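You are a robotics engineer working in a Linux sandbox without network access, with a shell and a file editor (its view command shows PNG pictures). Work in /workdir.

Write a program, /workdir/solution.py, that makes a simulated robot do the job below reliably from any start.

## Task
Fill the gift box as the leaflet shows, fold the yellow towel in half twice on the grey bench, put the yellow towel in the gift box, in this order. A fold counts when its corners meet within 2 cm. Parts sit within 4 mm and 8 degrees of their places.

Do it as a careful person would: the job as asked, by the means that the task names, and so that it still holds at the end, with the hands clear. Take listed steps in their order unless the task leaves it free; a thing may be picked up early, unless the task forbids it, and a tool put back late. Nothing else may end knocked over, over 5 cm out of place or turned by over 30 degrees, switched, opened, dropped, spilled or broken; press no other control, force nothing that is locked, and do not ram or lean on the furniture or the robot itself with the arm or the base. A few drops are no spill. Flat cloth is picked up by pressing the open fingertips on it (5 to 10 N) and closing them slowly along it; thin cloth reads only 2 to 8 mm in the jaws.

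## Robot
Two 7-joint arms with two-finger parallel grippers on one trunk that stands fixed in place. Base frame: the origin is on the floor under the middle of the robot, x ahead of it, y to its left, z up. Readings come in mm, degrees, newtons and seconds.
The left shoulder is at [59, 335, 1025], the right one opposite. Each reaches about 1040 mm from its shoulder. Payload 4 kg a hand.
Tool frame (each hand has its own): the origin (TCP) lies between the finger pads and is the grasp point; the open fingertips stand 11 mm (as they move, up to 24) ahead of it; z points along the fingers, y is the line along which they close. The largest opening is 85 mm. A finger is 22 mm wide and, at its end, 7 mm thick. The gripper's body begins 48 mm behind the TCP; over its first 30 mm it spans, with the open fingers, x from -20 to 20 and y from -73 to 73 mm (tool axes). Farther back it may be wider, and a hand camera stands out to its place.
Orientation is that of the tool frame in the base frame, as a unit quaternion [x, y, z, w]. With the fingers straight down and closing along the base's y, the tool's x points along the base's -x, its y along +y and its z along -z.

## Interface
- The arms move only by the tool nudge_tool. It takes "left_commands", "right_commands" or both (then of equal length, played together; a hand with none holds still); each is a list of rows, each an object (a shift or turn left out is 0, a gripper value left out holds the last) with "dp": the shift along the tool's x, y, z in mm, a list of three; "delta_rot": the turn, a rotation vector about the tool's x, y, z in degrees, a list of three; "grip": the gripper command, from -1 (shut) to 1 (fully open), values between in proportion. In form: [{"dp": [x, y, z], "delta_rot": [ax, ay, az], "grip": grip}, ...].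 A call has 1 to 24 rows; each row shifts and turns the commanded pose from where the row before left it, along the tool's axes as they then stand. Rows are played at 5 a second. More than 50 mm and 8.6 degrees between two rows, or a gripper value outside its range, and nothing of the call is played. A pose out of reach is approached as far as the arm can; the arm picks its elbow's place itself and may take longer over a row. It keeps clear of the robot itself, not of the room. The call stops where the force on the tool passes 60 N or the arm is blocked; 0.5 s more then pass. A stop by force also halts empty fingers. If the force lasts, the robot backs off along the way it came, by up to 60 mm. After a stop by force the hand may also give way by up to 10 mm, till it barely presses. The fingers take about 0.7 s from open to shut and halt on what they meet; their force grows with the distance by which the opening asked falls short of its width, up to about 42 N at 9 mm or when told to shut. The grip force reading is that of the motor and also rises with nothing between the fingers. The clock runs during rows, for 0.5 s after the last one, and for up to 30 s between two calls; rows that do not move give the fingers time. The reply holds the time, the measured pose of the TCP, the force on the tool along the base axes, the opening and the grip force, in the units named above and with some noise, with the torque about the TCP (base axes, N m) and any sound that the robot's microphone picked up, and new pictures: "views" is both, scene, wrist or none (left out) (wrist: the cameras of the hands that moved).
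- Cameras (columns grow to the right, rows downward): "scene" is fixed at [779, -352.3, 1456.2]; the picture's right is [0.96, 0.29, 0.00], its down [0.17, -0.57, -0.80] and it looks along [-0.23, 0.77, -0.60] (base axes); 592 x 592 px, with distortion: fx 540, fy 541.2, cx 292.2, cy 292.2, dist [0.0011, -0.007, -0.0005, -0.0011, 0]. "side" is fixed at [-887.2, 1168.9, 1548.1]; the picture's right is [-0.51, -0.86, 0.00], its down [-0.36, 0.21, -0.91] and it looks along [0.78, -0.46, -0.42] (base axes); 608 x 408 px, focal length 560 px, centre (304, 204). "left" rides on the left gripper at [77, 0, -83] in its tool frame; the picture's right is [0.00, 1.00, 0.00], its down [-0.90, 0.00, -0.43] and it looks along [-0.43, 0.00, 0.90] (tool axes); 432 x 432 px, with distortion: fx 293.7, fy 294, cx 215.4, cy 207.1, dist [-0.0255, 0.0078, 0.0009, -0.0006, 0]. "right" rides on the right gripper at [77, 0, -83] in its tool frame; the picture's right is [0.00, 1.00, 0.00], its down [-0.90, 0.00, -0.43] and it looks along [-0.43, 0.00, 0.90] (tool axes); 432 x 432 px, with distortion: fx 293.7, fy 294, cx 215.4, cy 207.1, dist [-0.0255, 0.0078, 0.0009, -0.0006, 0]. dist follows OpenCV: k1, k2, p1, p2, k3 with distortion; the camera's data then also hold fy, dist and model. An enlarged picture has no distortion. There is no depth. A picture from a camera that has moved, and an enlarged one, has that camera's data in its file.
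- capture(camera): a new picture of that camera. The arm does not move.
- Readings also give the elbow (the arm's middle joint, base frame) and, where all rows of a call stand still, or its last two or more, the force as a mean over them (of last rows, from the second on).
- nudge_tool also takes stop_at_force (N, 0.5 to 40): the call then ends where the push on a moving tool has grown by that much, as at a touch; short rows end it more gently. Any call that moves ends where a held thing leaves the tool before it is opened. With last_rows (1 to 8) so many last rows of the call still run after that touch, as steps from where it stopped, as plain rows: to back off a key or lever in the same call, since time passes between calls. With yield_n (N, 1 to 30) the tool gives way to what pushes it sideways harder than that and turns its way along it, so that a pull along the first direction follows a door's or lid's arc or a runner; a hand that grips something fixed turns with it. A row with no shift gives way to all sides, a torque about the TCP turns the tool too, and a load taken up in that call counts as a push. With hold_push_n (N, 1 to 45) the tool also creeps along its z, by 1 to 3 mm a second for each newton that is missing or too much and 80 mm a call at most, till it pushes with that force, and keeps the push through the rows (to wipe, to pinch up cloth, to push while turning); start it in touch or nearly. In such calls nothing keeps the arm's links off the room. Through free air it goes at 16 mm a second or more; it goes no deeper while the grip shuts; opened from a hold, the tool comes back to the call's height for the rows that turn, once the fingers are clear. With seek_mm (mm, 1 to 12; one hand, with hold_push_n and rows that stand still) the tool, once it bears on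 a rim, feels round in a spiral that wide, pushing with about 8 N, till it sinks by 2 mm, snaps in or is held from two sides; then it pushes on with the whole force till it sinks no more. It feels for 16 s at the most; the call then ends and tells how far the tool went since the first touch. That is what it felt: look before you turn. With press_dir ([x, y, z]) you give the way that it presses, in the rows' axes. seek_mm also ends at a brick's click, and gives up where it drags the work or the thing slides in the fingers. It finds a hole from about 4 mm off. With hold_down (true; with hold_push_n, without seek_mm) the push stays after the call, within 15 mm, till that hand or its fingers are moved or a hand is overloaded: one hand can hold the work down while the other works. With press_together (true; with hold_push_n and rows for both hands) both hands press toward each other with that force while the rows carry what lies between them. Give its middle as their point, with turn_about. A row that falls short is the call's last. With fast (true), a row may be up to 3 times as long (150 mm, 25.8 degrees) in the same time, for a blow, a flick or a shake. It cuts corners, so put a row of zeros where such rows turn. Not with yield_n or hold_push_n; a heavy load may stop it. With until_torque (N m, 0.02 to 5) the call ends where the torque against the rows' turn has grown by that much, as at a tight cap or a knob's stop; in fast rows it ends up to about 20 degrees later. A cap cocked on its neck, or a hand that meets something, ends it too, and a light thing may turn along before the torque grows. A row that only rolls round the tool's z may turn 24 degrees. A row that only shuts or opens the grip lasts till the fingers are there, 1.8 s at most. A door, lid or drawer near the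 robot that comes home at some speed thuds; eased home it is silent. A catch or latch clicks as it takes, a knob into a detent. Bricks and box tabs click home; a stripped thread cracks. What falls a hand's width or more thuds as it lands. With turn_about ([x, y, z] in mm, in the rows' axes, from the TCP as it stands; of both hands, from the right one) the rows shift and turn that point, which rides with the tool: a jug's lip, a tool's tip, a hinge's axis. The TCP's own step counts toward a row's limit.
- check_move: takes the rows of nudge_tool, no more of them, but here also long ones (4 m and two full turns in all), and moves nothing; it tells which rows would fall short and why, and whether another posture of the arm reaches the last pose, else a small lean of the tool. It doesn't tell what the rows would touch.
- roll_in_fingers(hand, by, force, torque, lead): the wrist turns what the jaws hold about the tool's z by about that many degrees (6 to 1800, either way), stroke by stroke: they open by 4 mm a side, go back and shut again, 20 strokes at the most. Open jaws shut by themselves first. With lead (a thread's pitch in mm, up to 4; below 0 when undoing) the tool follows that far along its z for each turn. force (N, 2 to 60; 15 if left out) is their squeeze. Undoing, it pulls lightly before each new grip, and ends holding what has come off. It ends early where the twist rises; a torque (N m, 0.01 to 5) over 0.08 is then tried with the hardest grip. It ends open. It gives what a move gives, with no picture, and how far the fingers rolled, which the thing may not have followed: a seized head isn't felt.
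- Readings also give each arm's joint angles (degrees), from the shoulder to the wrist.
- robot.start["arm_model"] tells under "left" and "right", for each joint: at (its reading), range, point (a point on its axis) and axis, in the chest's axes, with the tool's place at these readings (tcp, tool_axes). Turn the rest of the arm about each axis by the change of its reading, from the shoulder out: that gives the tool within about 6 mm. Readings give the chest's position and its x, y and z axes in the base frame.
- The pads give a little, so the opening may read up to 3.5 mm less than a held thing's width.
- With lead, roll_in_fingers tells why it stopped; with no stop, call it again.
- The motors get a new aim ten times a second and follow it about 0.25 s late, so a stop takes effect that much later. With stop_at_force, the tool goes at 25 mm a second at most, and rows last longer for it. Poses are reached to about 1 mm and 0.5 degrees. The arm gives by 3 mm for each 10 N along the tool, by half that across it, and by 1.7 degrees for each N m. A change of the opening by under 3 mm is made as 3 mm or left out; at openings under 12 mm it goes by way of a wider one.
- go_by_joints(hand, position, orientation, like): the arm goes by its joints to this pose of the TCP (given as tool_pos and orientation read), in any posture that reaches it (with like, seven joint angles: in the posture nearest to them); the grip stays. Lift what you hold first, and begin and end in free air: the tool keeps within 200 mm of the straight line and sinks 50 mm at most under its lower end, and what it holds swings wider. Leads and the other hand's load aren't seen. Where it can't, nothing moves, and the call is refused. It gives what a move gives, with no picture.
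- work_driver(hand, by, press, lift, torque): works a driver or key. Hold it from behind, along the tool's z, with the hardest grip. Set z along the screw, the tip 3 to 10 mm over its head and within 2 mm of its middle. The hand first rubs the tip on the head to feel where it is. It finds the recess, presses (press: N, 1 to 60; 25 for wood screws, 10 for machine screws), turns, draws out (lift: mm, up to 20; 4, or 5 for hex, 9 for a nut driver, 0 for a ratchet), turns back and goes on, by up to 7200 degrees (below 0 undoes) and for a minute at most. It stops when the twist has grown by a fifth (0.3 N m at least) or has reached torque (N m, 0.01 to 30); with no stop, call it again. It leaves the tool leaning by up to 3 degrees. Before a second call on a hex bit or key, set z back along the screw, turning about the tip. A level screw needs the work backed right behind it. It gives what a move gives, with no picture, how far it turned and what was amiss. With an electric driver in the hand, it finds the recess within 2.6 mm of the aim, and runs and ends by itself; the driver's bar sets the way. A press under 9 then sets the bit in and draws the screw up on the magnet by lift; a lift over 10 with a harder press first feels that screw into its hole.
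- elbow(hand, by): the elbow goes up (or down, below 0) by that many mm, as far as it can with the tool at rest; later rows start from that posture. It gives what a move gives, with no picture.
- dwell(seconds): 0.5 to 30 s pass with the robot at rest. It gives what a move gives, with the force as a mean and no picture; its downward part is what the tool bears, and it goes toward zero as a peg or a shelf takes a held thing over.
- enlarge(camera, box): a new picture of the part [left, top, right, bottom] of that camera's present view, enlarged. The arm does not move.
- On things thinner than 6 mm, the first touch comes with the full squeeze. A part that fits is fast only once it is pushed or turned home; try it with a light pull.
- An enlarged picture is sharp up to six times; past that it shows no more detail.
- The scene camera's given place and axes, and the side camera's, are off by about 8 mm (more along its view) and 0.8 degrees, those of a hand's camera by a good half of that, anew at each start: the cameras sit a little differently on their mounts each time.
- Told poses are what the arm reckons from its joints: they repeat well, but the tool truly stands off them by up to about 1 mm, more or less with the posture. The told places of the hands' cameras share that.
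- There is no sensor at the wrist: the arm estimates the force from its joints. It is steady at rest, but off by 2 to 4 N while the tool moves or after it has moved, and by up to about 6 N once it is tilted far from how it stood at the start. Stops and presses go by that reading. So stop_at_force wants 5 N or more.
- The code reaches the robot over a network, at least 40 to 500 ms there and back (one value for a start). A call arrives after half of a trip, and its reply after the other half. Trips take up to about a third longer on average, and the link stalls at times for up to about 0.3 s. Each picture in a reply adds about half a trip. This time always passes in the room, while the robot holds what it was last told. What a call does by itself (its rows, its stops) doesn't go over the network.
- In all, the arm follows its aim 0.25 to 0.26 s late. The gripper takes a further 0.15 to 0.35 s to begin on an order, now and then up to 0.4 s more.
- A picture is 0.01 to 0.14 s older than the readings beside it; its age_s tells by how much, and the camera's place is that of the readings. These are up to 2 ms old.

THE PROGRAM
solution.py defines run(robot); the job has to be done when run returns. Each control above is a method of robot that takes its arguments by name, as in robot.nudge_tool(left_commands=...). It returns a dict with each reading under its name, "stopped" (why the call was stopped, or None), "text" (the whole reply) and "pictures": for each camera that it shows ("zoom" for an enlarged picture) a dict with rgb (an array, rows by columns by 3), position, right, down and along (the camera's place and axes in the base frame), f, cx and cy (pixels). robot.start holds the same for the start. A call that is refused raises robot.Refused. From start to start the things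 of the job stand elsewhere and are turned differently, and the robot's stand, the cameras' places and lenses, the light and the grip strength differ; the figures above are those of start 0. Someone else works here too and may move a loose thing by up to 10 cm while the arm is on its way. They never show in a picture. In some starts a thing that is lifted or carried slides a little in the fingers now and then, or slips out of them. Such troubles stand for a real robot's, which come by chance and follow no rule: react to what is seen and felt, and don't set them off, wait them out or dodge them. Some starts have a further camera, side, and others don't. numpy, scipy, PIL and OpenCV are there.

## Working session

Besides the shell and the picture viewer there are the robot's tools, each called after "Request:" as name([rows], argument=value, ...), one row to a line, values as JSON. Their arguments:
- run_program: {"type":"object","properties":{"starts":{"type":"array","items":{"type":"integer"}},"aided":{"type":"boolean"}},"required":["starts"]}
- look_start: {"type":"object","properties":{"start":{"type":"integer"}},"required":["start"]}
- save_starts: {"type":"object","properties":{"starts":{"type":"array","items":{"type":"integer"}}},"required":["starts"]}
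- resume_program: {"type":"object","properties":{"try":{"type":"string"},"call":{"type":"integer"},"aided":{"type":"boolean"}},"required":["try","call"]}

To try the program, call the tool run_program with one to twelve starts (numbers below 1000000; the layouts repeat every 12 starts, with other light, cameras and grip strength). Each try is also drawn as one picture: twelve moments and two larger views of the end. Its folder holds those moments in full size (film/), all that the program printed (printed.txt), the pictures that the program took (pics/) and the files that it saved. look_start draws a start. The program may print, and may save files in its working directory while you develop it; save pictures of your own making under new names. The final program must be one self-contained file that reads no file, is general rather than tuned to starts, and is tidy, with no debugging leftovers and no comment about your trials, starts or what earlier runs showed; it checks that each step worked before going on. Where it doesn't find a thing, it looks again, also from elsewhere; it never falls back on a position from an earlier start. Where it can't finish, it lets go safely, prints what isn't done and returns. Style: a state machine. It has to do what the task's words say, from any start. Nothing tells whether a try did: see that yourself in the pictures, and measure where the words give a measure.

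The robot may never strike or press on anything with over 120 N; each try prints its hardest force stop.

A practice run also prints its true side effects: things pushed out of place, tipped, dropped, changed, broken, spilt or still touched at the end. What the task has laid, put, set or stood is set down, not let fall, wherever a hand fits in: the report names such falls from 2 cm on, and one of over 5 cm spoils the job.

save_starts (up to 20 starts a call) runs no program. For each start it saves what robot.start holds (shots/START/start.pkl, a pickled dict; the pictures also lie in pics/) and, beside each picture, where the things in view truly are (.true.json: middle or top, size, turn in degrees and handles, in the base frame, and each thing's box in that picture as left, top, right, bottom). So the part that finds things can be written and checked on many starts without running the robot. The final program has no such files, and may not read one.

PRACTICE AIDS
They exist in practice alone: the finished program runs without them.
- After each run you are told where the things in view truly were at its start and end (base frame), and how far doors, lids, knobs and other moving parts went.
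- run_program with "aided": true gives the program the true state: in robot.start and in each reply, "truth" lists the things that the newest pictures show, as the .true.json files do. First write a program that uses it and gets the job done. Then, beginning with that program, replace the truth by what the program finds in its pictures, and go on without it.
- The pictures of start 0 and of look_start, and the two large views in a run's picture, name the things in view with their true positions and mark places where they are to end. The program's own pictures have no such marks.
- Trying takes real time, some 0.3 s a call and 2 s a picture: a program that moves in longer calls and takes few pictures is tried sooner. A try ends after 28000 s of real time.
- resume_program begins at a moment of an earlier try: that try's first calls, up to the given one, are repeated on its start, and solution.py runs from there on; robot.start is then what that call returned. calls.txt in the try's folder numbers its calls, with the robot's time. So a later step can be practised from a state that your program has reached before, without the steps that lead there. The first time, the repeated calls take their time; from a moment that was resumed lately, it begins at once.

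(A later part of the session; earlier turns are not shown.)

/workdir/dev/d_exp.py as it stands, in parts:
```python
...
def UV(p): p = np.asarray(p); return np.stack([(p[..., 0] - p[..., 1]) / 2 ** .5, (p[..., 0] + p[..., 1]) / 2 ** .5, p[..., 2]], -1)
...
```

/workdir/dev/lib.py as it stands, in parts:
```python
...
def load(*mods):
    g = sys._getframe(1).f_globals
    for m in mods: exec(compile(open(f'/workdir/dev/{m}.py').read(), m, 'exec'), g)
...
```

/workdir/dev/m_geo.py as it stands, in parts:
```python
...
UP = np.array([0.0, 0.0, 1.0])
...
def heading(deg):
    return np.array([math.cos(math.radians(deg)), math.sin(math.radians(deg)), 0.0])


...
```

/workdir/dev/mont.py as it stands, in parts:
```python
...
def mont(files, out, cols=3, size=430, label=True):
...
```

```bash
cd /workdir; cat dev/m_out.py dev/d_exp.py dev/d_rec.py dev/d_cl.py
```

```text
# ---------------------------------------------------------------- seeing the towel

def balanced(view):
    """The picture as floats, with the colour cast taken out."""
    if "balanced" not in view.cache:
        rgb = cv2.GaussianBlur(view.rgb, (0, 0), 0.7).astype(np.float32)
        total = rgb.sum(axis=2) + 20
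        grey = rgb[((rgb.max(axis=2) - rgb.min(axis=2)) / total < 0.07) & (total > 200) & (rgb.max(axis=2) < 250)]
        if len(grey) > 500:
            cast = np.median(grey / grey.mean(axis=1, keepdims=True), axis=0)
            rgb /= cast
        view.cache["balanced"] = rgb
    return view.cache["balanced"]


def towel_mask(view):
    r, g, b = np.moveaxis(balanced(view), 2, 0)
    depth, hue = (g - b) / (g + 15), (g - b) / np.maximum(r - b, 1.0)
    sure = (depth > 0.5) & (hue > 0.55) & (hue < 1.4)
    likely = sure | ((depth > 0.2) & (hue > 0.68) & (hue < 1.4))
    likely |= (depth > 0.17) & (hue > 0.55) & (hue < 1.4) & (ndimage.distance_transform_edt(~ndimage.binary_opening(likely)) < 6)
    labels, n = ndimage.label(cv2.morphologyEx(likely.astype(np.uint8), cv2.MORPH_OPEN, np.ones((3, 3))))
    votes = np.bincount(labels[sure & (labels > 0)], minlength=2)
    if votes.max() < 60:
        raise Trouble("the towel is not in view")
    return ndimage.binary_fill_holes(labels == votes.argmax())


def contour(mask):
    return max(cv2.findContours(mask.astype(np.uint8), cv2.RETR_EXTERNAL, cv2.CHAIN_APPROX_NONE)[0], key=len)[:, 0].astype(float)


def resample(points, step):
    closed = np.vstack([points, points[:1]])
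    s = np.concatenate([[0], np.cumsum(np.linalg.norm(np.diff(closed, axis=0), axis=1))])
    t = np.arange(0, s[-1], step)
    return np.column_stack([np.interp(t, s, closed[:, i]) for i in range(points.shape[1])])


def outline(view, z):
    points = view.on_level(ndimage.gaussian_filter1d(contour(towel_mask(view)), 1.2, axis=0, mode="wrap"), z)
    if cv2.contourArea(points[:, :2].astype(np.float32), oriented=True) < 0:
        points = points[::-1]
    return resample(points, 2.0)


class Tip:
    """A convex corner of an outline, with the two edges that leave it."""

    def __init__(self, ring, i):
        self.edges, self.runs, self.paths, middles, self.bend = [], [], [], [], 0.0
        for way in (1, -1):
            path = ring[(i + way * np.arange(min(170, len(ring) // 2))) % len(ring)]
            near = path[3:17]
            d = np.linalg.svd(near - near.mean(axis=0))[2][0]
            d = d * np.sign(d @ (near[-1] - near[0]))
            self.bend = max(self.bend, np.abs((near - near.mean(axis=0)) @ np.cross(UP, d)).max())
            n = 17
            while n < len(path):
                chord = unit(path[n] - path[3])
                if np.abs((path[3:n] - path[3]) @ np.cross(UP, chord)).max() > 2.0 + 0.05 * n:
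                    break
                n += 1
            self.edges.append(d), self.runs.append(2.0 * max(n - 3, 10)), self.paths.append(path), middles.append(near.mean(axis=0))
        self.angle = angle_between(*self.edges)
        t = np.linalg.lstsq(np.column_stack([self.edges[0], -self.edges[1]]), middles[1] - middles[0], rcond=None)[0]
        self.p = middles[0] + t[0] * self.edges[0]
        self.blunt = norm(self.p - ring[i])
        self.inward = unit(self.edges[0] + self.edges[1])
        self.flaw = abs(self.angle - 90) / 12 + max(0, self.blunt - 2.5) / 2 + max(0, self.bend - 0.8) / 1.0


def tips(ring):
    ahead, behind = unit(np.roll(ring, -8, axis=0) - ring), unit(ring - np.roll(ring, 8, axis=0))
    bend = np.degrees(np.arctan2(np.cross(behind, ahead)[:, 2], (behind * ahead).sum(axis=1)))
    peaks = np.flatnonzero((bend == ndimage.maximum_filter1d(bend, 13, mode="wrap")) & (bend > 45))
    return [Tip(ring, i) for i in peaks]

def B(u, v, z=0.): return np.array([(u + v) / 2 ** .5, (v - u) / 2 ** .5, z])
def UV(p): p = np.asarray(p); return np.stack([(p[..., 0] - p[..., 1]) / 2 ** .5, (p[..., 0] + p[..., 1]) / 2 ** .5, p[..., 2]], -1)
def truth(rig, name):
    for t in rig.readings.get('truth', []):
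        if t['name'] == name: return t
def corners(rig):
    t = truth(rig, 'yellow towel')
    if t is None: return None
    note('corners', UV(np.array(t['own_corners'])).round(), t['lies_open'], t['top_z'])
    return np.array(t['own_corners'])
def goto(rig, arm, poses, **kw):
    r = arm.kin.follow(poses, arm.joints)
    if r is None: raise Trouble(f'no ik {[p.p for p in poses]}')
    return rig.swing(arm, poses[0], r[1][0])
def leaned(arm, p, side, least=0, toward=None):
    az = azimuth(p - arm.kin.shoulder) if toward is None else toward
    for lean in range(least, 91, 5):
        P = Pose(p, tool_down(side, lean, az))
        if norm(P.p - arm.kin.hand * P.R[:, 2] - arm.kin.shoulder) < 700 and arm.kin.follow([P]): return P
    raise Trouble(f'no lean {p}')
def pinch(rig, arm, P, opening=40, push=7, steps=3):
    if abs(arm.opening - opening) > 1: rig.move({arm: [P.shifted(UP * 60)]}, opening=opening)
    rig.move({arm: [P.shifted(UP * 32)]})
    rig.grip([arm], opening, opening, hold_push_n=push, press_dir=(P.R.T @ -UP).tolist())
    rig.grip([arm], *np.linspace(opening, 0, steps + 1)[1:], hold_push_n=push, press_dir=(P.R.T @ -UP).tolist())
    arm.aim = arm.pose
    note('pinched', arm.width, arm.pose.p - P.p)
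def aimed(az, pitch, roll=0.):
    """tool pointing along bench azimuth az, pitched down by pitch, camera on top"""
    return tool_down(az - 45, 90 - pitch) @ turn(UP, roll)
def tip_z(P):
    return 740 + 24 * -P.R[2, 2] + 11 * abs(P.R[2, 0]) + 4
def triangulate(eyes, rays):
    A = sum(np.eye(3) - np.outer(r, r) for r in rays); b = sum((np.eye(3) - np.outer(r, r)) @ e for e, r in zip(eyes, rays))
    return np.linalg.solve(A, b)
def smooth(paths, starts, n):
    """resample waypoints with an eased time law"""
    out = {}
    for arm, way in paths.items():
        way = [starts[arm]] + way; t = np.arange(1, n + 1) / n; s = (t - np.sin(2 * np.pi * t) / (2 * np.pi)) * (len(way) - 1)
        out[arm] = [way[min(int(x), len(way) - 2)].towards(way[min(int(x), len(way) - 2) + 1], x - min(int(x), len(way) - 2)) for x in s]
    return out
def glide(rig, paths, n, **kw):
    return rig.move(smooth(paths, {a: a.aim for a in paths}, n), **kw)


import pickle, time as _time, traceback
class Recorder:
    def __init__(s, robot):
        s._r, s.start, s.Refused, s.log, s.n = robot, robot.start, robot.Refused, [], 0
        s.log.append(('start', {}, s.strip(robot.start))); s.t0 = _time.time()
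        s.f = open('log.txt', 'w'); s.clock = 0
    def strip(s, r):
        r = dict(r); r['pictures'] = {k: {a: b for a, b in p.items() if a != 'rgb'} for k, p in r.get('pictures', {}).items()}
        return r
    def note(s, *a):
        s.f.write(f'[{s.n} {s.clock:.1f}] ' + ' '.join(str(np.round(x, 1).tolist()) if isinstance(x, (np.ndarray, float)) else str(x) for x in a) + '\n'); s.f.flush()
    def __getattr__(s, name):
        def f(**kw):
            t = _time.time()
            try: r = getattr(s._r, name)(**kw)
            except s.Refused as e:
                s.note('REFUSED', name, str(e)[:300]); raise
            s.n += 1; s.clock = r.get('clock', s.clock)
            s.log.append((name, kw, s.strip(r)))
            hands = [h for h in ('left', 'right') if h + '_commands' in kw or kw.get('hand') == h]
            msg = ' '.join(f"{h[0]}{r[h+'_tool_pos']} w{r[h+'_width']} F{r[h+'_force']} J{[round(a) for a in r[h+'_joint angles']]}" for h in hands if h + '_tool_pos' in r)
            opt = {k: v for k, v in kw.items() if not k.endswith('commands') and k not in ('position', 'orientation', 'like', 'hand')}
            s.note('  .', name[:5], opt or '', msg, r['stopped'] or '', r.get('sound', '') or '', f'({_time.time()-t:.0f}s)')
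            odd = [l for l in r['text'].split('\n') if not l.startswith(('clock', 'left_', 'right_', 'chest', 'taken')) and 'joints allow' not in l and 'times; it' not in l and l != r['stopped']]
            if odd: s.note('  !', odd)
            return r
        return f
    def save(s):
        s.note('real', _time.time() - s.t0)
        pickle.dump(s.log, open('log.pkl', 'wb'))
note = None
def run(robot, _run=run):
    global note
    rec = Recorder(robot); note = rec.note
    try: _run(rec)
    except Exception:
        rec.note(traceback.format_exc()); print(traceback.format_exc()[-80:])
    finally: rec.save()

TOP = 740.
def tips_z(w): return 24 - 13 * (w / 85) ** 2.6
def baz(d): return azimuth(d) + 45
class Cloth:
    def __init__(s, rig):
        s.rig, s.L, s.R = rig, rig.left, rig.right
        if 'scene' not in rig.lenses: rig.look('scene')
        s.u0 = UV(np.array(truth(rig, 'gift box')['centre']))[0] - 345
        s.standby = Pose(s.W(110, 390, 950), aimed(110, 5))
    def W(s, u, v, z): return B(s.u0 + u, v, z)
    def tool(s, arm, touch, az, pitch=90, span=704):
        """pose whose lowest fingertip edge is at `touch`"""
        for pitch in np.arange(pitch, 4, -2.):
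            Rm = aimed(az, pitch); P = Pose(touch - Rm @ [-min(11, (90 - pitch) * 1.1), 0, 24], Rm)
            if norm(P.backed(arm.kin.hand).p - arm.kin.shoulder) < span: return P
        raise Trouble(f'far {UV(touch)}')
    def touch(s, arm):
        P = arm.aim; return P.apply([-min(11, P.R[2, 0] * 63), 0, 24])
    def pinch(s, goals, w=54, push=7, high=20, n=7):
        """goals: arm -> (tip, bisector, bench azimuth of the tool, depth)"""
        rig = s.rig; poses = {a: s.tool(a, at_height(c + b * d, TOP), az, span=712) for a, (c, b, az, d) in goals.items()}
        rig.move({a: [P.shifted(UP * 70), P.shifted(UP * high)] for a, P in poses.items()}, opening=w)
        for a, P in poses.items(): rig.move({a: [P.backed(tips_z(w) - 24).shifted(-UP * 3)]}, speed=25, stop_at_force=5)
        z0 = [a.pose.p[2] for a in goals]; rows = {}
        ws = list(np.linspace(w, 12, n)[1:]) + [0]
        for a, (c, b, az, d) in goals.items():
            y = np.clip(poses[a].R[:, 1] @ b * 1.41, -1, 1) * 0.85; r = []; last = w
            for x in ws: r.append({'grip': grip_command(x), 'dp': [0, y * (last - max(x, 6)) / 2, 0.01]}); last = x
            rows[a.name + '_commands'] = r + [{}, {}, {}]; a.opening = 0
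        rig.call('nudge_tool', **rows, hold_push_n=push)
        C = corners(rig)
        for a, z in zip(goals, z0):
            a.aim = a.pose
            note('PINCH', a.name, 'w', a.width, UV(s.touch(a)), 'z0', z, 'F', a.force, 'corner', UV(min(C - s.touch(a), key=norm)))
        return all(a.width > 1.2 for a in goals)
    def both(s, way, **kw):
        r = s.rig.move({s.L: [w[0] for w in way], s.R: [w[1] for w in way]}, **kw)
        if r: note('STOP', r)
    def show(s, tag):
        note(tag, UV(corners(s.rig)).round(), 'w', s.L.width, s.R.width, 'at', UV(s.touch(s.L)).round(), UV(s.touch(s.R)).round())
    def tab(s, arm, touch, az, side, pitch=90, span=710, lean=0):
        """closing axis in the vertical plane of bench azimuth az; side=+1: camera to the left; lean>0: wrist to the right"""
        for pitch in np.arange(pitch, 4, -1.):
            Rm = aimed(az, pitch, -90 * side) @ turn([0, 1, 0], lean * side); P = Pose(touch - Rm[:, 2] * 24 + Rm[:, 0] * side * np.clip(lean, -11, 11), Rm)
            if norm(P.backed(arm.kin.hand).p - arm.kin.shoulder) < span: return P
        raise Trouble(f'far {UV(touch)}')
    def across(s, goals, inner=38, outer=12, push=7, n=7, follow=0.):
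        """goals: arm -> (edge point, inward, side, pitch, lean)"""
        rig = s.rig; w = inner + outer
        poses = {a: s.tab(a, at_height(p + d * (inner - outer) / 2, TOP), baz(d), side, pitch, 718, lean) for a, (p, d, side, pitch, lean) in goals.items()}
        for a, P in poses.items(): note('LEAN', a.name, angle_between(P.R[:, 2], -UP), 'tilt', 90 - angle_between(P.R[:, 1], UP))
        rig.move({a: [P.shifted(UP * 50), P.shifted(UP * 18)] for a, P in poses.items()}, opening=w)
        for a, P in poses.items(): rig.move({a: [P.backed(tips_z(w) - 24).shifted(-UP * 3)]}, speed=25, stop_at_force=5)
        z0 = [a.pose.p[2] for a in goals]; rows = {}
        ws = list(np.linspace(w, 12, n)[1:]) + [0]
        for a, (p, d, side, pitch, lean) in goals.items():
            r = []; last = w
            for x in ws: r.append({'grip': grip_command(x), 'dp': (poses[a].R.T @ d * (follow + 0.001) * (last - max(x, 6)) / 2).tolist()}); last = x
            rows[a.name + '_commands'] = r + [{}, {}, {}]; a.opening = 0
        rig.call('nudge_tool', **rows, hold_push_n=push)
        C = corners(rig)
        for a, z in zip(goals, z0):
            a.aim = a.pose
            note('PINCH', a.name, 'w', a.width, UV(s.touch(a)), 'z0', z, 'F', a.force, 'corners', UV(np.array(sorted(C - s.touch(a), key=norm)[:2])).round())
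        return all(a.width > 1.2 for a in goals)
```

```bash
cd /workdir; cat dev/e7.py dev/e10.py dev/e13.py dev/e14.py dev/e15.py dev/lib.py dev/t_p.py; ls runs | tail -40 | tr '\n' ' '
```

```text
TOP = 740.
def hems(ring):
    """straight stretches of the outline as (a, b, clean_a, clean_b), counter-clockwise"""
    pts = ring[:, :2].astype(np.float32)
    idx = sorted(int(np.argmin(np.linalg.norm(pts - p, axis=1))) for p in cv2.approxPolyDP(pts, 5.0, True)[:, 0])
    while len(idx) > 3:
        bends = []
        for k in range(len(idx)):
            i, j = idx[k - 1], idx[(k + 1) % len(idx)]
            part = ring[np.arange(i, j + (len(ring) if j < i else 0) + 1) % len(ring)]
            d = part[-1] - part[0]
            bends.append(np.abs((part - part[0]) @ np.cross(UP, unit(d))).max() / (4 + 0.035 * norm(d)))
        if min(bends) > 1: break
        idx.pop(int(np.argmin(bends)))
    good = [t for t in tips(ring) if t.flaw < 2.2]
    out = []
    for k in range(len(idx)):
        ends = []
        for p in (ring[idx[k - 1]], ring[idx[k]]):
            t = min(good, key=lambda t: norm(t.p - p), default=None)
            ends.append((t.p, True) if t is not None and norm(t.p - p) < 14 else (p, False))
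        out.append((ends[0][0], ends[1][0], ends[0][1], ends[1][1]))
    return out
def lowest_ray(view, towards):
    r = view.rays(contour(towel_mask(view))); e = r[:, 2] / np.abs(r @ towards)
    return unit(r[e < e.min() + 0.004].mean(0))
class T:
    def __init__(s, rig):
        s.rig, s.L, s.R = rig, rig.left, rig.right
        s.u0 = UV(np.array(truth(rig, 'gift box')['centre']))[0] - 345
        s.standby = Pose(s.W(110, 390, 950), aimed(110, 5))
    def W(s, u, v, z): return B(s.u0 + u, v, z)
    def tool(s, arm, touch, az, pitch=90):
        """pose whose lowest fingertip edge is at `touch`"""
        for pitch in range(pitch, 5, -5):
            Rm = aimed(az, pitch); P = Pose(touch - Rm @ [-11 if pitch < 90 else 0, 0, 22.5], Rm)
            if norm(P.backed(arm.kin.hand).p - arm.kin.shoulder) < 708: return P
        raise Trouble('far')
    def pinch(s, goals, opening=36, push=7, feel=0):
        rig = s.rig
        rig.move({a: [P.shifted(UP * (feel or 14))] for a, P in goals.items()}, opening=opening)
        for a, P in goals.items(): rig.move({a: [P.shifted(-UP * 1)]}, speed=25, stop_at_force=5)
        z0 = [a.pose.p[2] for a in goals]
        mid = np.mean([P.p for P in goals.values()], axis=0); rows = {}
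        for a, P in goals.items():
            y = np.sign(P.R[:, 1] @ (mid - P.p)) * (len(goals) - 1); r = []
            last = opening
            for w in (opening - 8, opening - 16, opening - 24, 0):
                r.append({'grip': grip_command(w), 'dp': [0, y * (last - max(w, 6)) / 2, 0.01]}); last = w
            rows[a.name + '_commands'] = r + [{}, {}]; a.opening = 0
        rig.call('nudge_tool', **rows, hold_push_n=push)
        C = corners(rig)
        for a, z in zip(goals, z0):
            a.aim = a.pose
            note('PINCH', a.name, 'w', a.width, UV(a.pose.p), 'z0', z, 'F', a.force, 'corner', UV(min(C - a.pose.apply([0, 0, 24]), key=norm)))
        return all(a.width > 1.2 for a in goals)
    def letgo(s, arms):
        s.rig.grip(arms, 45)
        s.rig.move({a: [a.aim.shifted(UP * 70)] for a in arms})
    def survey(s):
        L, R = s.L, s.R; way = {L: [Pose(s.W(0, 650, 1040), aimed(90, 90))]}
        if norm(R.aim.p - s.standby.p) > 5: way[R] = [s.standby]
        s.rig.move(way, opening=85); v = s.rig.look('left'); corners(s.rig)
        return outline(v, TOP + 3.5)
    def one(s, p, az, feel=0):
        rig, L, R = s.rig, s.L, s.R
        P = s.tool(L, at_height(p, TOP + 3), az)
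        if not s.pinch({L: P}, feel=feel): s.letgo([L]); return None
        glide(rig, {L: [P.shifted(UP * 180), Pose(s.W(0, 560, 1290), aimed(70, 60))]}, 20)
        if L.width < 1.2: return None
        axis = L.aim.apply([0, 0, 24]); v = rig.look('right'); fwd = unit(level(axis - v.pose.p))
        try: r = lowest_ray(v, fwd); z = (v.pose.p + r * ((axis - v.pose.p) @ fwd) / (r @ fwd))[2]
        except Trouble: z = 1060
        n = axis[2] - z; C = corners(rig); note('HANG', n, 'true', axis[2] - C[:, 2].min())
        way = [(530, n - 10, 70), (600, n - 50, 75), (790, n - 85, 80), (880, n - 190, 80), (860, 70, 80)]
        note(rig.move({L: [s.tool(L, s.W(0, v, TOP + max(h, 70)), 85, p) for v, h, p in way]}, speed=200))
        s.letgo([L]); return n
    def two(s, a, b, ca, cb):
        rig, L, R = s.rig, s.L, s.R
        e = unit(b - a); n = np.cross(UP, e); az = azimuth(n) + 45
        Pl = s.tool(L, at_height(a + e * (21 if ca else 26) + n * 16, TOP + 3), az)
        Pr = s.tool(R, at_height(b - e * (21 if cb else 26) + n * 14, TOP + 3), np.clip(az, 80, 130), 85)
        rig.move({L: [Pl.shifted(UP * 90)], R: [Pr.shifted(UP * 90)]}, opening=36)
        if not s.pinch({L: Pl, R: Pr}): s.letgo([L, R]); return None
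        h = norm(level(R.pose.apply([-8, 0, 24]) - L.pose.apply([0, 0, 24]))) / 2
        def pair(v, z, pl=90, pr=75): return s.tool(L, s.W(-h, v, TOP + z), 90, pl), s.tool(R, s.W(h, v, TOP + z), 95, pr)
        def both(way, **kw):
            r = rig.move({L: [w[0] for w in way], R: [w[1] for w in way]}, **kw)
            if r: note('STOP', r)
        both([(L.aim.shifted(UP * 40), R.aim.shifted(UP * 40)), pair(600, 200, 85, 45), pair(530, 450, 70, 40)], speed=200)
        rig.look_at('scene', s.W(0, 530, 930), 280); corners(rig); note('W', L.width, R.width, L.force, R.force)
        both([pair(525, 405, 70, 40), pair(570, 380, 75, 40), pair(660, 355, 80, 35), pair(770, 225, 85, 25)], speed=150)
        rig.look('left'); corners(rig)
        if ca and cb and norm(b - a) > 255: note('FINAL'); return 'final'
        both([pair(785, 70, 85, 25)]); s.letgo([L, R]); return 420
    def run(s):
        rig, L, R = s.rig, s.L, s.R
        goto(rig, R, [s.standby]); goto(rig, L, [Pose(s.W(0, 650, 1040), aimed(90, 90))])
        n = None
        for i in range(7):
            ring = s.survey(); U = UV(ring); H = hems(ring)
            front = [h for h in H if abs(wrap(azimuth(h[1] - h[0]) + 45)) < 48 and UV(h[0] + h[1])[1] / 2 < U[:, 1].min() + 110]
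            best = max(front, key=lambda h: norm(h[1] - h[0]) + 30 * (h[2] + h[3]), default=None)
            note('ITER', i, n, best and (UV(best[0])[:2].round().tolist(), UV(best[1])[:2].round().tolist(), round(norm(best[1] - best[0])), best[2], best[3]))
            if n is None:
                mid = ring.mean(0); p = ring[np.argmin(U[:, 1])]
                r = s.one(mid + 0.5 * (p - mid), 90, 55)
            elif n > 385 and best and norm(best[1] - best[0]) > 150:
                r = s.two(*best)
            else:
                t = min(tips(ring), key=lambda t: min(t.flaw, 4) * 25 + UV(t.p)[1])
                r = s.one(t.p + t.inward * 27, np.clip(azimuth(t.inward) + 45, 30, 150))
            if r == 'final': break
            n = r or n
def run(robot):
    T(Rig(robot)).run()
def rough(s):
    rig, L, R = s.rig, s.L, s.R
    C = corners(rig); a, b = C[0], C[3]
    e = unit(level(b - a)); n = np.cross(UP, e)
    goto(rig, L, [Pose(B(-70, 580, 880), aimed(60, 90))])
    goto(rig, R, [Pose(B(170, 560, 880), aimed(120, 55))])
    if not s.pinch({L: (a, unit(e + n), baz(e + n), 15), R: (b, unit(n - e), 122, 15)}, 46): raise Trouble('miss')
    h = norm(level(s.touch(R) - s.touch(L))) / 2
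    def pair(v, z, pl=90, pr=80): return s.tool(L, s.W(-h - 10, v, TOP + z), 45, pl), s.tool(R, s.W(h - 10, v, TOP + z), 106, pr)
    s.both([(L.aim.shifted(UP * 40), R.aim.shifted(UP * 40)), pair(590, 200, 90, 50), pair(530, 440, 75, 45), pair(450, 440, 75, 45)], speed=200)
    s.show('HANG')
    s.both([pair(450, 290, 85, 50), pair(600, 245, 90, 45), pair(720, 225, 85, 35), pair(780, 160, 90, 25), pair(770, 110, 90, 25), pair(680, 30, 90, 45)], speed=150)
    rig.grip([L, R], 46)
    s.both([(L.aim.shifted(UP * 80), R.aim.shifted(UP * 80)), (Pose(s.W(0, 660, 1040), aimed(90, 72)), s.standby)])
    s.show('ROUGH'); rig.look('left')
def fold1(s):
    rig, L, R = s.rig, s.L, s.R
    C = corners(rig); i = sorted(np.argsort(UV(C)[:, 1])[:2], key=lambda k: UV(C[k])[0]); a, b = C[i]
    other = {0: 1, 1: 0, 2: 3, 3: 2}
    e = unit(level(b - a)); n = np.cross(UP, e)
    goto(rig, L, [s.tab(L, at_height(a + n * 13, 850), baz(n), -1)])
    goto(rig, R, [s.tab(R, at_height(b + n * 13, 850), baz(n), 1, 80)])
    if not s.across({L: (a + e * 14, n, -1, 88), R: (b - e * 14, n, 1, 88)}): raise Trouble('miss')
    offs = [np.array([(c - s.touch(arm)) @ e, (c - s.touch(arm)) @ n]) for arm, c in ((L, a), (R, b))]
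    note('OFFS', offs[0], offs[1])
    h = norm(level(s.touch(R) - s.touch(L))) / 2
    def pair(v, z, pl=90, pr=80): return s.tab(L, s.W(-h, v, TOP + z), 90, -1, pl), s.tab(R, s.W(h, v, TOP + z), 90, 1, pr)
    s.both([pair(560, 50), pair(560, 200, 90, 60), pair(520, 420, 75, 45), pair(450, 420, 75, 45)], speed=200)
    s.show('HANG'); rig.look_at('scene', s.W(0, 500, 930), 280)
    s.both([pair(450, 280, 85, 50), pair(600, 225, 90, 45), pair(720, 200, 90, 35), pair(765, 150, 90, 30)], speed=120)
    s.show('DRAGGED'); rig.look_at('scene', s.W(0, 650, 800), 250)
    C = corners(rig); v0 = UV(C[[other[k] for k in i]].mean(0))[1]
    s.both([pair(v0 + 190, 160, 90, 35), pair(v0 + 140, 130, 90, 50)], speed=120)
    s.show('HALF'); rig.look_at('scene', s.W(0, 650, 800), 250); rig.look('left')
    C = corners(rig); fa, fb = C[[other[k] for k in i]]; e = unit(level(fb - fa)); n = np.cross(UP, e)
    mid = (fa + fb) / 2 - e * (offs[0][0] + offs[1][0]) / 2
    ta, tb = mid - e * h - n * offs[0][1], mid + e * h - n * offs[1][1]
    def near(dv, z): return s.tab(L, at_height(ta + n * dv, TOP + z), baz(n), -1), s.tab(R, at_height(tb + n * dv, TOP + z), baz(n), 1, 80)
    s.both([near(60, 90), near(25, 50)], speed=100); rig.look('left'); rig.look('right')
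    s.both([near(0, 18)], speed=100)
    s.show('PLACED')
    rig.move({a: [a.aim.shifted(-n * 20)] for a in (L, R)}, opening=50); s.show('OPEN')
    s.both([(L.aim.shifted(UP * 80), R.aim.shifted(UP * 80))])
    goto(rig, R, [s.standby]); rig.move({L: [Pose(s.W(0, 600, 1040), aimed(90, 72))]}, opening=85)
    s.show('DONE'); rig.look('left')
def run(robot):
    s = Cloth(Rig(robot)); rough(s); fold1(s)
def survey(s, tag):
    rig, L, R = s.rig, s.L, s.R
    s.both([(L.aim.shifted(UP * 80), R.aim.shifted(UP * 80 * (R.aim.p[2] < 900))), (Pose(s.W(0, 590, 1040), aimed(90, 72)), s.standby)], opening=85)
    s.show(tag); ring = outline(rig.look('left'), TOP + 5); U = UV(ring)
    quad = [ring[np.argmax(U[:, 0] * a + U[:, 1] * b)] for a, b in ((-1, -1), (1, -1), (1, 1), (-1, 1))]
    note('QUAD', UV(np.array(quad))[:, :2].round()); return quad
def fold1(s):
    rig, L, R = s.rig, s.L, s.R
    C = corners(rig); i = sorted(np.argsort(UV(C)[:, 1])[:2], key=lambda k: UV(C[k])[0]); a, b = C[i]
    j = [{0: 1, 1: 0, 2: 3, 3: 2}[k] for k in i]
    e = unit(level(b - a)); n = np.cross(UP, e)
    rig.move({L: [s.tab(L, at_height(a + n * 13, 850), baz(n), -1)], R: [s.tab(R, at_height(b + n * 13, 850), baz(n), 1, 80)]})
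    if not s.across({L: (a + e * 14, n, -1, 88, 0), R: (b - e * 14, n, 1, 88, 0)}): raise Trouble('miss')
    h = norm(level(s.touch(R) - s.touch(L))) / 2
    def pair(v, z, pl=90, pr=80): return s.tab(L, s.W(-h - 20, v, TOP + z), 90, -1, pl), s.tab(R, s.W(h - 20, v, TOP + z), 90, 1, pr)
    s.both([pair(560, 50), pair(560, 200, 90, 60), pair(520, 400, 75, 55), pair(450, 400, 75, 65)], speed=200)
    s.show('HANG')
    s.both([pair(450, 270, 80, 75), pair(600, 235, 70, 55), pair(752, 225, 60, 30), pair(780, 150, 60, 25)], speed=150)
    s.show('DRAGGED')
    C = corners(rig); fa, fb = C[j]; e = unit(level(fb - fa)); n = np.cross(UP, e); mid = (fa + fb) / 2
    def near(dv, z, pl, pr): return s.tab(L, at_height(mid - e * h + n * dv, TOP + z), baz(n), -1, pl), s.tab(R, at_height(mid + e * h + n * dv, TOP + z), baz(n), 1, pr)
    s.both([near(185, 160, 60, 35), near(150, 145, 60, 45)], speed=120); s.show('APEX'); rig.look('left')
    s.both([near(105, 105, 75, 55), near(65, 60, 85, 65)], speed=120); s.show('LATE'); rig.look('right')
    s.both([near(38, 24, 90, 70)], speed=100); s.show('PLACED')
    rig.move({a: [a.aim.shifted(-n * 8 + UP * 3), a.aim.shifted(-n * 20 + UP * 12)] for a in (L, R)}, opening=50, speed=40); s.show('OPEN')
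def fold2(s, quad):
    rig, L, R = s.rig, s.L, s.R
    nl, nr, fr, fl = quad
    e = unit(level(nr - nl + fr - fl)); n = np.cross(UP, e); T = ((nr - nl) @ e) / 2
    pl = nr + unit(fr - nr) * 75
    rig.move({L: [s.tab(L, at_height(pl, 880), baz(-e), -1)]})
    if not s.across({L: (pl, -e, -1, 83, 0)}, follow=1.): raise Trouble('miss')
    def go(*way): rig.move({L: [s.tab(L, at_height(pl - e * d, TOP + z), baz(-e), -1, p) for d, z, p in way]}, speed=100)
    go((45, 25, 85), (80, 70, 90), (T, T - 38 - 3, 90)); s.show('APEX'); rig.look_at('scene', s.W(0, 650, 800), 200)
    go((T + 45, 75, 100), (2 * T - 45, 42, 110)); s.show('PLACED'); rig.look_at('scene', s.W(0, 650, 800), 200)
    rig.move({L: [L.aim.shifted(-e * 10 + UP * 8), L.aim.shifted(-e * 25 + UP * 25)]}, opening=55, speed=40); s.show('OPEN')
def carry(s, quad):
    rig, L, R = s.rig, s.L, s.R
    nl, nr, fr, fl = quad
    n = unit(level(fl - nl)); e = np.cross(n, UP); pl = nl + n * 75
    rig.move({L: [s.tab(L, at_height(pl, 880), baz(e), 1, 78)]})
    if not s.across({L: (pl, e, 1, 78, 0)}, inner=48, outer=12, follow=1.): raise Trouble('miss')
    rig.move({L: [L.aim.shifted(UP * 60 + e * 20), L.aim.shifted(UP * 170 + e * 50)]}, speed=100); s.show('LIFTED'); rig.look_at('scene', s.W(0, 650, 830), 200)
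    def go(*way): rig.move({L: [s.tab(L, at_height(pl + e * d, TOP + z), baz(e), 1, p) for d, z, p in way]}, speed=100)
    go((135, 110, 90), (100, 80, 90), (60, 45, 85), (45, 25, 80)); s.show('DOWN'); rig.look_at('scene', s.W(0, 650, 830), 200)
    rig.move({L: [L.aim.shifted(-e * 10 + UP * 8), L.aim.shifted(-e * 22 + UP * 20)]}, opening=60, speed=40); s.show('OPEN')
def run(robot):
    s = Cloth(Rig(robot)); fold1(s); fold2(s, survey(s, 'ONE')); q = survey(s, 'TWO'); s.rig.look_at('scene', s.W(0, 650, 760), 180)
    carry(s, q); survey(s, 'THREE'); s.rig.look_at('scene', s.W(0, 650, 760), 180)
def survey(s, tag):
    rig, L, R = s.rig, s.L, s.R
    s.both([(L.aim.shifted(UP * 80), R.aim.shifted(UP * 80 * (R.aim.p[2] < 900))), (Pose(s.W(0, 590, 1040), aimed(90, 72)), s.standby)], opening=85)
    s.show(tag); rig.look('left'); rig.look_at('scene', s.W(0, 650, 760), 180)
QUAD = [B(-104, 527, 745), B(174, 529, 745), B(172, 737, 745), B(-106, 735, 745)]
def single(s, quad):
    rig, L, R = s.rig, s.L, s.R
    nl, nr, fr, fl = quad
    e = unit(level(nr - nl + fr - fl)); n = np.cross(UP, e); T = ((nr - nl) @ e) / 2
    pl = nr + unit(fr - nr) * 108
    rig.move({L: [s.tab(L, at_height(pl, 880), baz(-e), -1)]})
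    if not s.across({L: (pl, -e, -1, 81, 0)}, inner=30, outer=10, follow=1.): raise Trouble('miss')
    def go(*way): rig.move({L: [s.tab(L, at_height(pl - e * d, TOP + z), baz(-e), -1, p) for d, z, p in way]}, speed=100)
    go((40, 25, 85), (75, 75, 100), (T, T - 30, 125)); s.show('APEX'); rig.look_at('scene', s.W(0, 650, 800), 200)
    go((T + 50, 85, 140), (2 * T - 45, 45, 145)); s.show('PLACED'); rig.look_at('scene', s.W(0, 650, 800), 200)
    rig.move({L: [L.aim.shifted(-e * 10 + UP * 10), L.aim.shifted(-e * 35 + UP * 30)]}, opening=40, speed=40); s.show('OPEN')
def double(s, quad, flipped):
    rig, L, R = s.rig, s.L, s.R
    nl, nr, fr, fl = quad
    e = unit(level(nr - nl + fr - fl)); n = np.cross(UP, e); T = ((nr - nl) @ e) / 2
    pl, pr = fr - n * 24, nr + n * 14
    rig.move({L: [s.tab(L, at_height(pl, 880), baz(-e), -1)], R: [s.tab(R, at_height(pr, 860), baz(-e), -1, 83, 730, -25)]})
    if not s.across({L: (pl, -e, -1, 83, 0), R: (pr, -e, -1, 83, -20)}, follow=1.): raise Trouble('miss')
    def pair(d, z, p, lean, q=None): return s.tab(L, at_height(pl - e * d, TOP + z), baz(-e), -1, p), s.tab(R, at_height(pr - e * d, TOP + z), baz(-e), -1, q or p, 735, lean)
    if flipped:
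        s.both([pair(45, 25, 85, -25), pair(80, 70, 90, -30), pair(T, T - 38, 90, -35, 85)], speed=100); s.show('APEX'); rig.look_at('scene', s.W(0, 650, 800), 200)
        s.both([pair(T + 45, 75, 90, -35, 80), pair(2 * T - 52, 42, 90, -35, 75)], speed=100); s.show('PLACED'); rig.look_at('scene', s.W(0, 650, 800), 200)
        rig.move({a: [a.aim.shifted(-e * 15 + UP * 3), a.aim.shifted(-e * 45 + UP * 5)] for a in (L, R)}, opening=55, speed=40); s.show('OPEN')
    else:
        s.both([pair(45, 25, 85, -25), pair(100, 140, 90, -35), pair(60, 275, 90, -40), pair(-10, 275, 90, -40)], speed=100); s.show('HANG'); rig.look_at('scene', s.W(60, 650, 860), 220)
        s.both([pair(0, 245, 90, -40), pair(60, 200, 85, -40), pair(170, 125, 80, -35), pair(185, 95, 80, -35)], speed=100); s.show('DRAGGED'); rig.look_at('scene', s.W(0, 650, 800), 200)
        C = corners(rig); d0 = (nr - C[np.argsort(C[:, 2])[:2]].mean(0)) @ e
        s.both([pair(d0 + 120, 100, 85, -35), pair(d0 + 70, 65, 85, -30), pair(d0 + 38, 32, 85, -25)], speed=100); s.show('PLACED'); rig.look_at('scene', s.W(0, 650, 800), 200)
        rig.move({a: [a.aim.shifted(e * 8 + UP * 3), a.aim.shifted(e * 20 + UP * 12)] for a in (L, R)}, opening=50, speed=40); s.show('OPEN')
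def run(robot):
    s = Cloth(Rig(robot)); VARIANT; survey(s, 'TWO')
def survey(s, tag):
    rig, L, R = s.rig, s.L, s.R
    s.both([(L.aim.shifted(UP * 80), R.aim.shifted(UP * 80 * (R.aim.p[2] < 900))), (Pose(s.W(0, 590, 1040), aimed(90, 72)), s.standby)], opening=85)
    s.show(tag); rig.look('left'); rig.look_at('scene', s.W(0, 650, 760), 180)
def carry(s, along, inner, tilt, push):
    rig, L, R = s.rig, s.L, s.R
    nl, fl = B(-107, 526, 745), B(-109, 734, 745)
    n = unit(level(fl - nl)); e = np.cross(n, UP); pl = nl + n * along
    box = [t for t in rig.readings['truth'] if t['name'] == 'gift box' and 'top' in t][0]
    mid, x = np.array(box['top']), heading(box['yaw'])
    rig.move({L: [s.tab(L, at_height(pl, 880), baz(e), 1, 90 - tilt)]})
    if not s.across({L: (pl, e, 1, 90 - tilt, 0)}, inner=inner, outer=12, follow=1., push=push): raise Trouble('miss')
    rig.look_at('scene', pl, 120)
    rig.move({L: [s.tab(L, at_height(pl + e * d, TOP + z), baz(e), 1, p) for d, z, p in ((inner + 10, 50, 85), (inner + 50, 190, 90))]}, speed=100); s.show('LIFTED'); rig.look_at('scene', at_height(pl + e * 70, 860), 160)
    d = -x; side = turn(UP, azimuth(d) - azimuth(e)) @ n
    edge = mid - d * 68 + side * (along - 104)
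    def go(*way):
        r = rig.move({L: [s.tab(L, at_height(edge + d * k, 744 + z), baz(d), 1, p, 715, lean) for k, z, p, lean in way]}, speed=100)
        if r: note('STOP', r)
    go((140, 190, 90, 0)); go((140, 105, 90, 0), (115, 85, 90, 0), (80, 60, 88, 0), (inner + 4, 32, 85, 0)); s.show('DOWN'); rig.look_at('scene', mid, 180)
    rig.move({L: [L.aim.shifted(-d * 8 + UP * 4), L.aim.shifted(-d * 18 + UP * 14)]}, opening=58, speed=40); s.show('OPEN')
    rig.move({L: [L.aim.shifted(UP * 120)]}); s.show('UP'); rig.look_at('scene', mid, 180)
def run(robot):
    s = Cloth(Rig(robot)); VARIANT
import pickle, glob, json, sys, os
def load(*mods):
    g = sys._getframe(1).f_globals
    for m in mods: exec(compile(open(f'/workdir/dev/{m}.py').read(), m, 'exec'), g)
def pic(path):
    import cv2, numpy as np
    d = json.load(open(path[:-4] + '.json')); d['rgb'] = cv2.imread(path)[..., ::-1].copy(); return d
from lib import *
load('m_geo','m_kin','m_rig','d_exp')
st=pickle.load(open('/workdir/shots/0/start.pkl','rb'))
K={h:Kinematics(st['arm_model'][h],np.array(st['chest position'])) for h in('left','right')}
def dense(ps):
    out=[ps[0]]
    for a,b in zip(ps,ps[1:]): out+=[a.towards(b,t) for t in (.25,.5,.75,1)]
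    return out
def show(h,ps):
    r=K[h].follow(dense(ps))
    if r is None: print(h,'NONE',[K[h].follow([p]) is not None for p in ps]); return
    print(h,round(r[0])); print(r[1][::4].round().astype(int))
007_start10 007_start11 007_start3 007_start7 008_start0 008_start1 008_start10 008_start11 008_start3 008_start7 009_start0 009_start1 009_start10 009_start11 009_start3 009_start7 010_start0 010_start1 010_start10 010_start11 010_start3 010_start7 011_start0 011_start1 011_start2 011_start3 011_start4 011_start5 012_start10 013_start10 014_start10 015_start10 016_start10 017_start10 018_start10 019_start10 020_start10 021_start10 022_start10 023_start10 
```

View /workdir/start0/pics/000_scene.png

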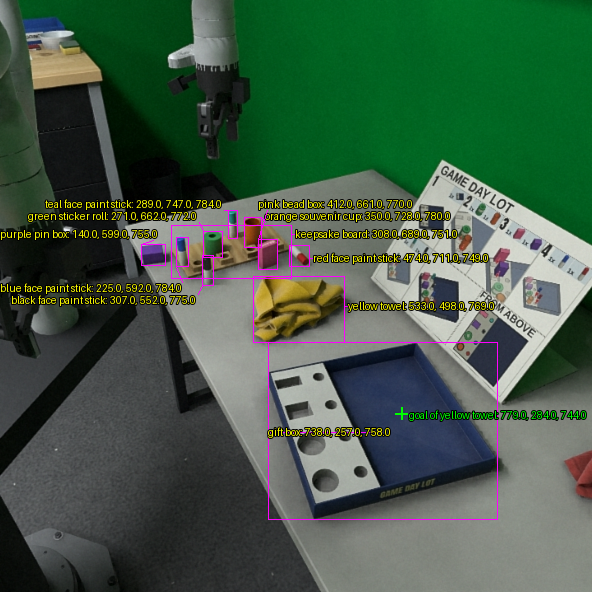

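```bash
cd /workdir; python3 -c "
import json
for t in json.load(open('start0/pics/000_scene.true.json')) if __import__('os').path.exists('start0/pics/000_scene.true.json') else json.load(open('shots/0/pics/000_scene.true.json')): print(t)
"; ls shots/0/pics
```

```text
time_s
things
000_left.json
000_left.png
000_left.true.json
000_right.json
000_right.png
000_right.true.json
000_scene.json
000_scene.png
000_scene.true.json
000_side.json
000_side.png
000_side.true.json
```

```bash
cd /workdir; python3 -c "
import json
for t in json.load(open('shots/0/pics/000_scene.true.json'))['things']: print(json.dumps(t)[:900])
"
```

```text
{"name": "gift box", "centre": [738.0, 257.0, 758.0], "size": [290.0, 270.0, 36.0], "yaw": 33.0, "tilt": 0, "foot_top_z": [740.0, 776.0], "box": [268, 342, 497, 519]}
{"name": "orange souvenir cup", "centre": [350.0, 728.0, 780.0], "size": [42.0, 41.0, 62.0], "yaw": -128.0, "tilt": 0, "foot_top_z": [749.0, 811.0], "box": [244, 217, 261, 247]}
{"name": "green sticker roll", "centre": [271.0, 662.0, 772.0], "size": [43.0, 43.0, 46.0], "yaw": -164.0, "tilt": 0, "foot_top_z": [749.0, 795.0], "box": [203, 231, 222, 257]}
{"name": "purple pin box", "centre": [140.0, 599.0, 755.0], "size": [40.0, 30.0, 50.0], "yaw": -57.0, "tilt": 90, "foot_top_z": [740.0, 770.0], "box": [141, 244, 165, 265]}
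{"name": "pink bead box", "centre": [412.0, 661.0, 770.0], "size": [44.0, 20.0, 60.0], "yaw": -128.0, "tilt": 0, "foot_top_z": [740.0, 800.0], "box": [258, 239, 277, 269]}
{"name": "red face paint stick", "centre": [474.0, 711.0, 749.0], "size": [19.0, 19.0, 70.0], "yaw": 45.0, "tilt": 90, "foot_top_z": [736.0, 762.0], "box": [289, 245, 309, 266]}
{"name": "blue face paint stick", "centre": [225.0, 592.0, 784.0], "size": [19.0, 19.0, 70.0], "yaw": 169.0, "tilt": 0, "foot_top_z": [749.0, 819.0], "box": [176, 237, 188, 266]}
{"name": "black face paint stick", "centre": [307.0, 552.0, 775.0], "size": [19.0, 19.0, 70.0], "yaw": -155.0, "tilt": 0, "foot_top_z": [740.0, 810.0], "box": [202, 255, 213, 285]}
{"name": "teal face paint stick", "centre": [289.0, 747.0, 784.0], "size": [19.0, 19.0, 70.0], "yaw": -62.0, "tilt": 0, "foot_top_z": [749.0, 819.0], "box": [228, 210, 237, 238]}
{"name": "yellow towel", "centre": [533.0, 498.0, 769.0], "corners": [[490.0, 398.0, 751.0], [619.0, 561.0, 750.0], [575.0, 604.0, 756.0], [445.0, 489.0, 768.0]], "top_z": 819.0, "own_corners": [[469.0, 410.0, 744.0], [542.0, 488.0, 742.0], [575.0, 604.0, 756.0], [504.0, 439.0, 800.0]], "lies_open": 0.16, "box": [253, 276, 344, 342]}
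{"name": "grey bench", "top": [912.0, 361.0, 740.0], "size": [1800.0, 780.0], "yaw": -45.0}
{"name": "gift box", "top": [779.0, 284.0, 744.0], "size": [182.0, 260.0], "yaw": 33.0}
{"name": "keepsake board", "centre": [308.0, 689.0, 751.0], "size": [130.0, 270.0, 23.0], "yaw": -45.0, "tilt": 0, "foot_top_z": [740.0, 763.0], "box": [171, 225, 291, 278]}
```

```bash
cd /workdir; ls runs/023_start10 runs/023_start10/film; cat runs/023_start10/printed.txt | head -40
```

```text
runs/023_start10:
calls.txt
film
film.png
log.pkl
log.txt
pics
printed.txt
solution.py

runs/023_start10/film:
00_181s.png
01_181s.png
02_193s.png
03_193s.png
04_204s.png
05_204s.png
06_204s.png
07_204s.png
08_216s.png
09_216s.png
10_216s.png
11_216s.png
 {UV(touch)}')
<run_path>.Trouble: far [367.63665171 718.54538137 934.        ]
```

```bash
cd /workdir; cat > dev/t_lay.py <<'E'
from lib import *
load('m_geo','d_exp')
for s in range(12):
    T={}
    for f in sorted(glob.glob(f'/workdir/shots/{s}/pics/*.true.json')):
        for t in json.load(open(f))['things']: T.setdefault(t['name']+('*' if 'top' in t else ''),t)
    b,k,g,w=T['gift box'],T['keepsake board'],T['grey bench*'],T['yellow towel']
    def cs(t):
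        x=heading(t['yaw']);y=np.cross(UP,x);return UV(np.array([np.array(t['centre'])+x*a*t['size'][0]/2+y*c*t['size'][1]/2 for a,c in((-1,-1),(1,-1),(1,1),(-1,1))]))[:,:2].round().astype(int)
    print(s,'bench',g['top'],g['yaw'],'boxyaw',b['yaw']+45,cs(b).tolist(),'board u',cs(k)[:,0].min(),cs(k)[:,0].max(),'v',cs(k)[:,1].min(),cs(k)[:,1].max(),'towel',UV(np.array(w['centre'])).round()[:2])
E
cd dev; python3 t_lay.py
```

```text
0 bench [912.0, 361.0, 740.0] -45.0 boxyaw 78.0 [[442, 534], [502, 817], [238, 873], [178, 590]] board u -334 -204 v 570 840 towel [ 25. 729.]
1 bench [948.0, 325.0, 740.0] -45.0 boxyaw -1.0 [[277, 551], [567, 546], [572, 816], [282, 821]] board u -270 -140 v 555 825 towel [110. 699.]Traceback (most recent call last):
  File "/workdir/dev/t_lay.py", line 7, in <module>
    b,k,g,w=T['gift box'],T['keepsake board'],T['grey bench*'],T['yellow towel']
                          ~^^^^^^^^^^^^^^^^^^
KeyError: 'keepsake board'
```

```bash
cd /workdir; python3 - <<'E'
import sys,glob
sys.path.insert(0,'dev'); from mont import mont
fs=[]
for d in sorted(glob.glob('runs/011_*')):
    fs+=[f for f in sorted(glob.glob(d+'/pics/*_left.png')) if '/000_' not in f][:5]
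print(len(fs)); mont(fs,'v/a.png',5,250)
E
dev/lg 011 'HANG\|ITER' 120 | head -70
```

```text
30
== runs/011_start0
[4 16.7] ITER 0 None ([-38,663],[19,630],66,False,False)
[9 29.9] HANG 281.8 true 295.2
[14 39.1] ITER 1 281.8 ([-93,767],[-14,688],112,False,True)
[21 51.5] ITER 2 281.8 ([-20,687],[77,791],142,True,False)
[28 63.6] ITER 3 281.8 ([-23,687],[80,794],148,True,False)
[34 77.7] ITER 4 281.8 ([-27,681],[81,796],158,True,False)
[39 93.7] HANG 516.6 true 489.2
[44 103.6] ITER 5 516.6 ([-13,729],[85,722],99,True,True)
[50 118.4] ITER 6 516.6 ([-9,720],[90,721],98,True,True)
[55 130.5] HANG 433.9 true 421.2
== runs/011_start1
[4 16.1] ITER 0 None ([62,614],[119,591],61,False,False)
[9 30.5] HANG 266.1 true 272.2
[14 41.2] ITER 1 266.1 ([-5,705],[57,733],68,True,False)
[19 55.1] HANG 501.5 true 452.2
[24 66.2] ITER 2 501.5 ([49,792],[109,731],86,False,True)
[31 83.9] ITER 3 501.5 ([53,789],[116,730],87,False,True)
[38 101.6] ITER 4 501.5 ([51,792],[119,730],91,False,True)
[44 119.1] ITER 5 501.5 ([53,792],[122,725],96,False,True)
[49 134.2] HANG 428.5 true 460.2
[54 144.9] ITER 6 428.5 ([70,666],[179,708],116,True,True)
[59 162.8] HANG 500.9 true 479.2
== runs/011_start2
[4 18] ITER 0 None ([-124,662],[-39,609],101,False,False)
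[9 31.5] HANG 453.5 true 461.2
[14 41.2] ITER 1 453.5 ([-49,653],[60,707],122,True,True)
[19 58.5] HANG 501.7 true 498.2
[24 68.6] ITER 2 501.7 ([-67,696],[7,677],77,False,True)
[29 81.7] HANG 446.6 true 445.2
[34 91.6] ITER 3 446.6 ([-86,689],[41,678],128,True,True)
[39 109.1] HANG 518 true 502.2
[44 120.2] ITER 4 518 ([-56,655],[-30,660],26,False,False)
[49 136.7] HANG 394.8 true 419.2
[54 145.9] ITER 5 394.8 ([-53,652],[72,701],134,False,True)
[59 157.8] HANG 383.3 true 400.2
[64 166.9] ITER 6 383.3 ([-112,653],[-15,650],97,True,False)
[69 180.2] HANG 425 true 411.2
== runs/011_start3
[4 16.5] ITER 0 None ([-39,584],[29,630],82,True,False)
[9 31.2] HANG 389.1 true 402.2
[14 41.5] ITER 1 389.1 ([-73,697],[40,683],113,True,False)
[19 58.7] HANG 456.7 true 443.2
[24 68.3] ITER 2 456.7 ([0,693],[81,690],81,False,True)
[29 80.9] HANG 401.9 true 401.2
[34 91] ITER 3 401.9 ([40,660],[139,684],101,True,True)
[40 106.8] ITER 4 401.9 ([43,653],[141,682],102,True,True)
[45 119.8] HANG 450.1 true 463.2
[50 129.5] ITER 5 450.1 ([-63,739],[67,690],139,True,True)
[56 145.1] ITER 6 450.1 ([-57,738],[70,688],136,True,True)
== runs/011_start4
[4 15.4] ITER 0 None ([-36,602],[10,579],51,False,False)
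[9 28.7] HANG 293.1 true 304.2
[14 38] ITER 1 293.1 ([-99,681],[16,791],160,True,False)
[21 49.2] ITER 2 293.1 ([-106,683],[17,792],164,True,False)
[28 65] ITER 3 293.1 ([-110,683],[16,789],165,True,False)
[33 81.5] HANG 509.3 true 498.2
[38 91] ITER 4 509.3 ([-100,725],[25,766],132,False,False)
[43 107.6] HANG 423.6 true 403.2
[48 116.6] ITER 5 423.6 ([-108,665],[-24,669],85,False,True)
[55 132.8] ITER 6 423.6 ([-111,661],[-32,664],80,False,True)
[60 144.9] HANG 388.5 true 407.2
== runs/011_start5
[4 14.5] ITER 0 None ([56,663],[109,631],62,False,False)
[9 32.9] HANG 399.1 true 409.2
[14 42.1] ITER 1 399.1 ([-41,643],[65,633],106,True,True)
[19 54.3] HANG 388.9 true 411.2
[24 63.4] ITER 2 388.9 ([-22,642],[95,670],120,True,True)
[29 75.8] HANG 404.4 true 449.2
[34 85] ITER 3 404.4 ([4,668],[83,665],79,True,False)
```

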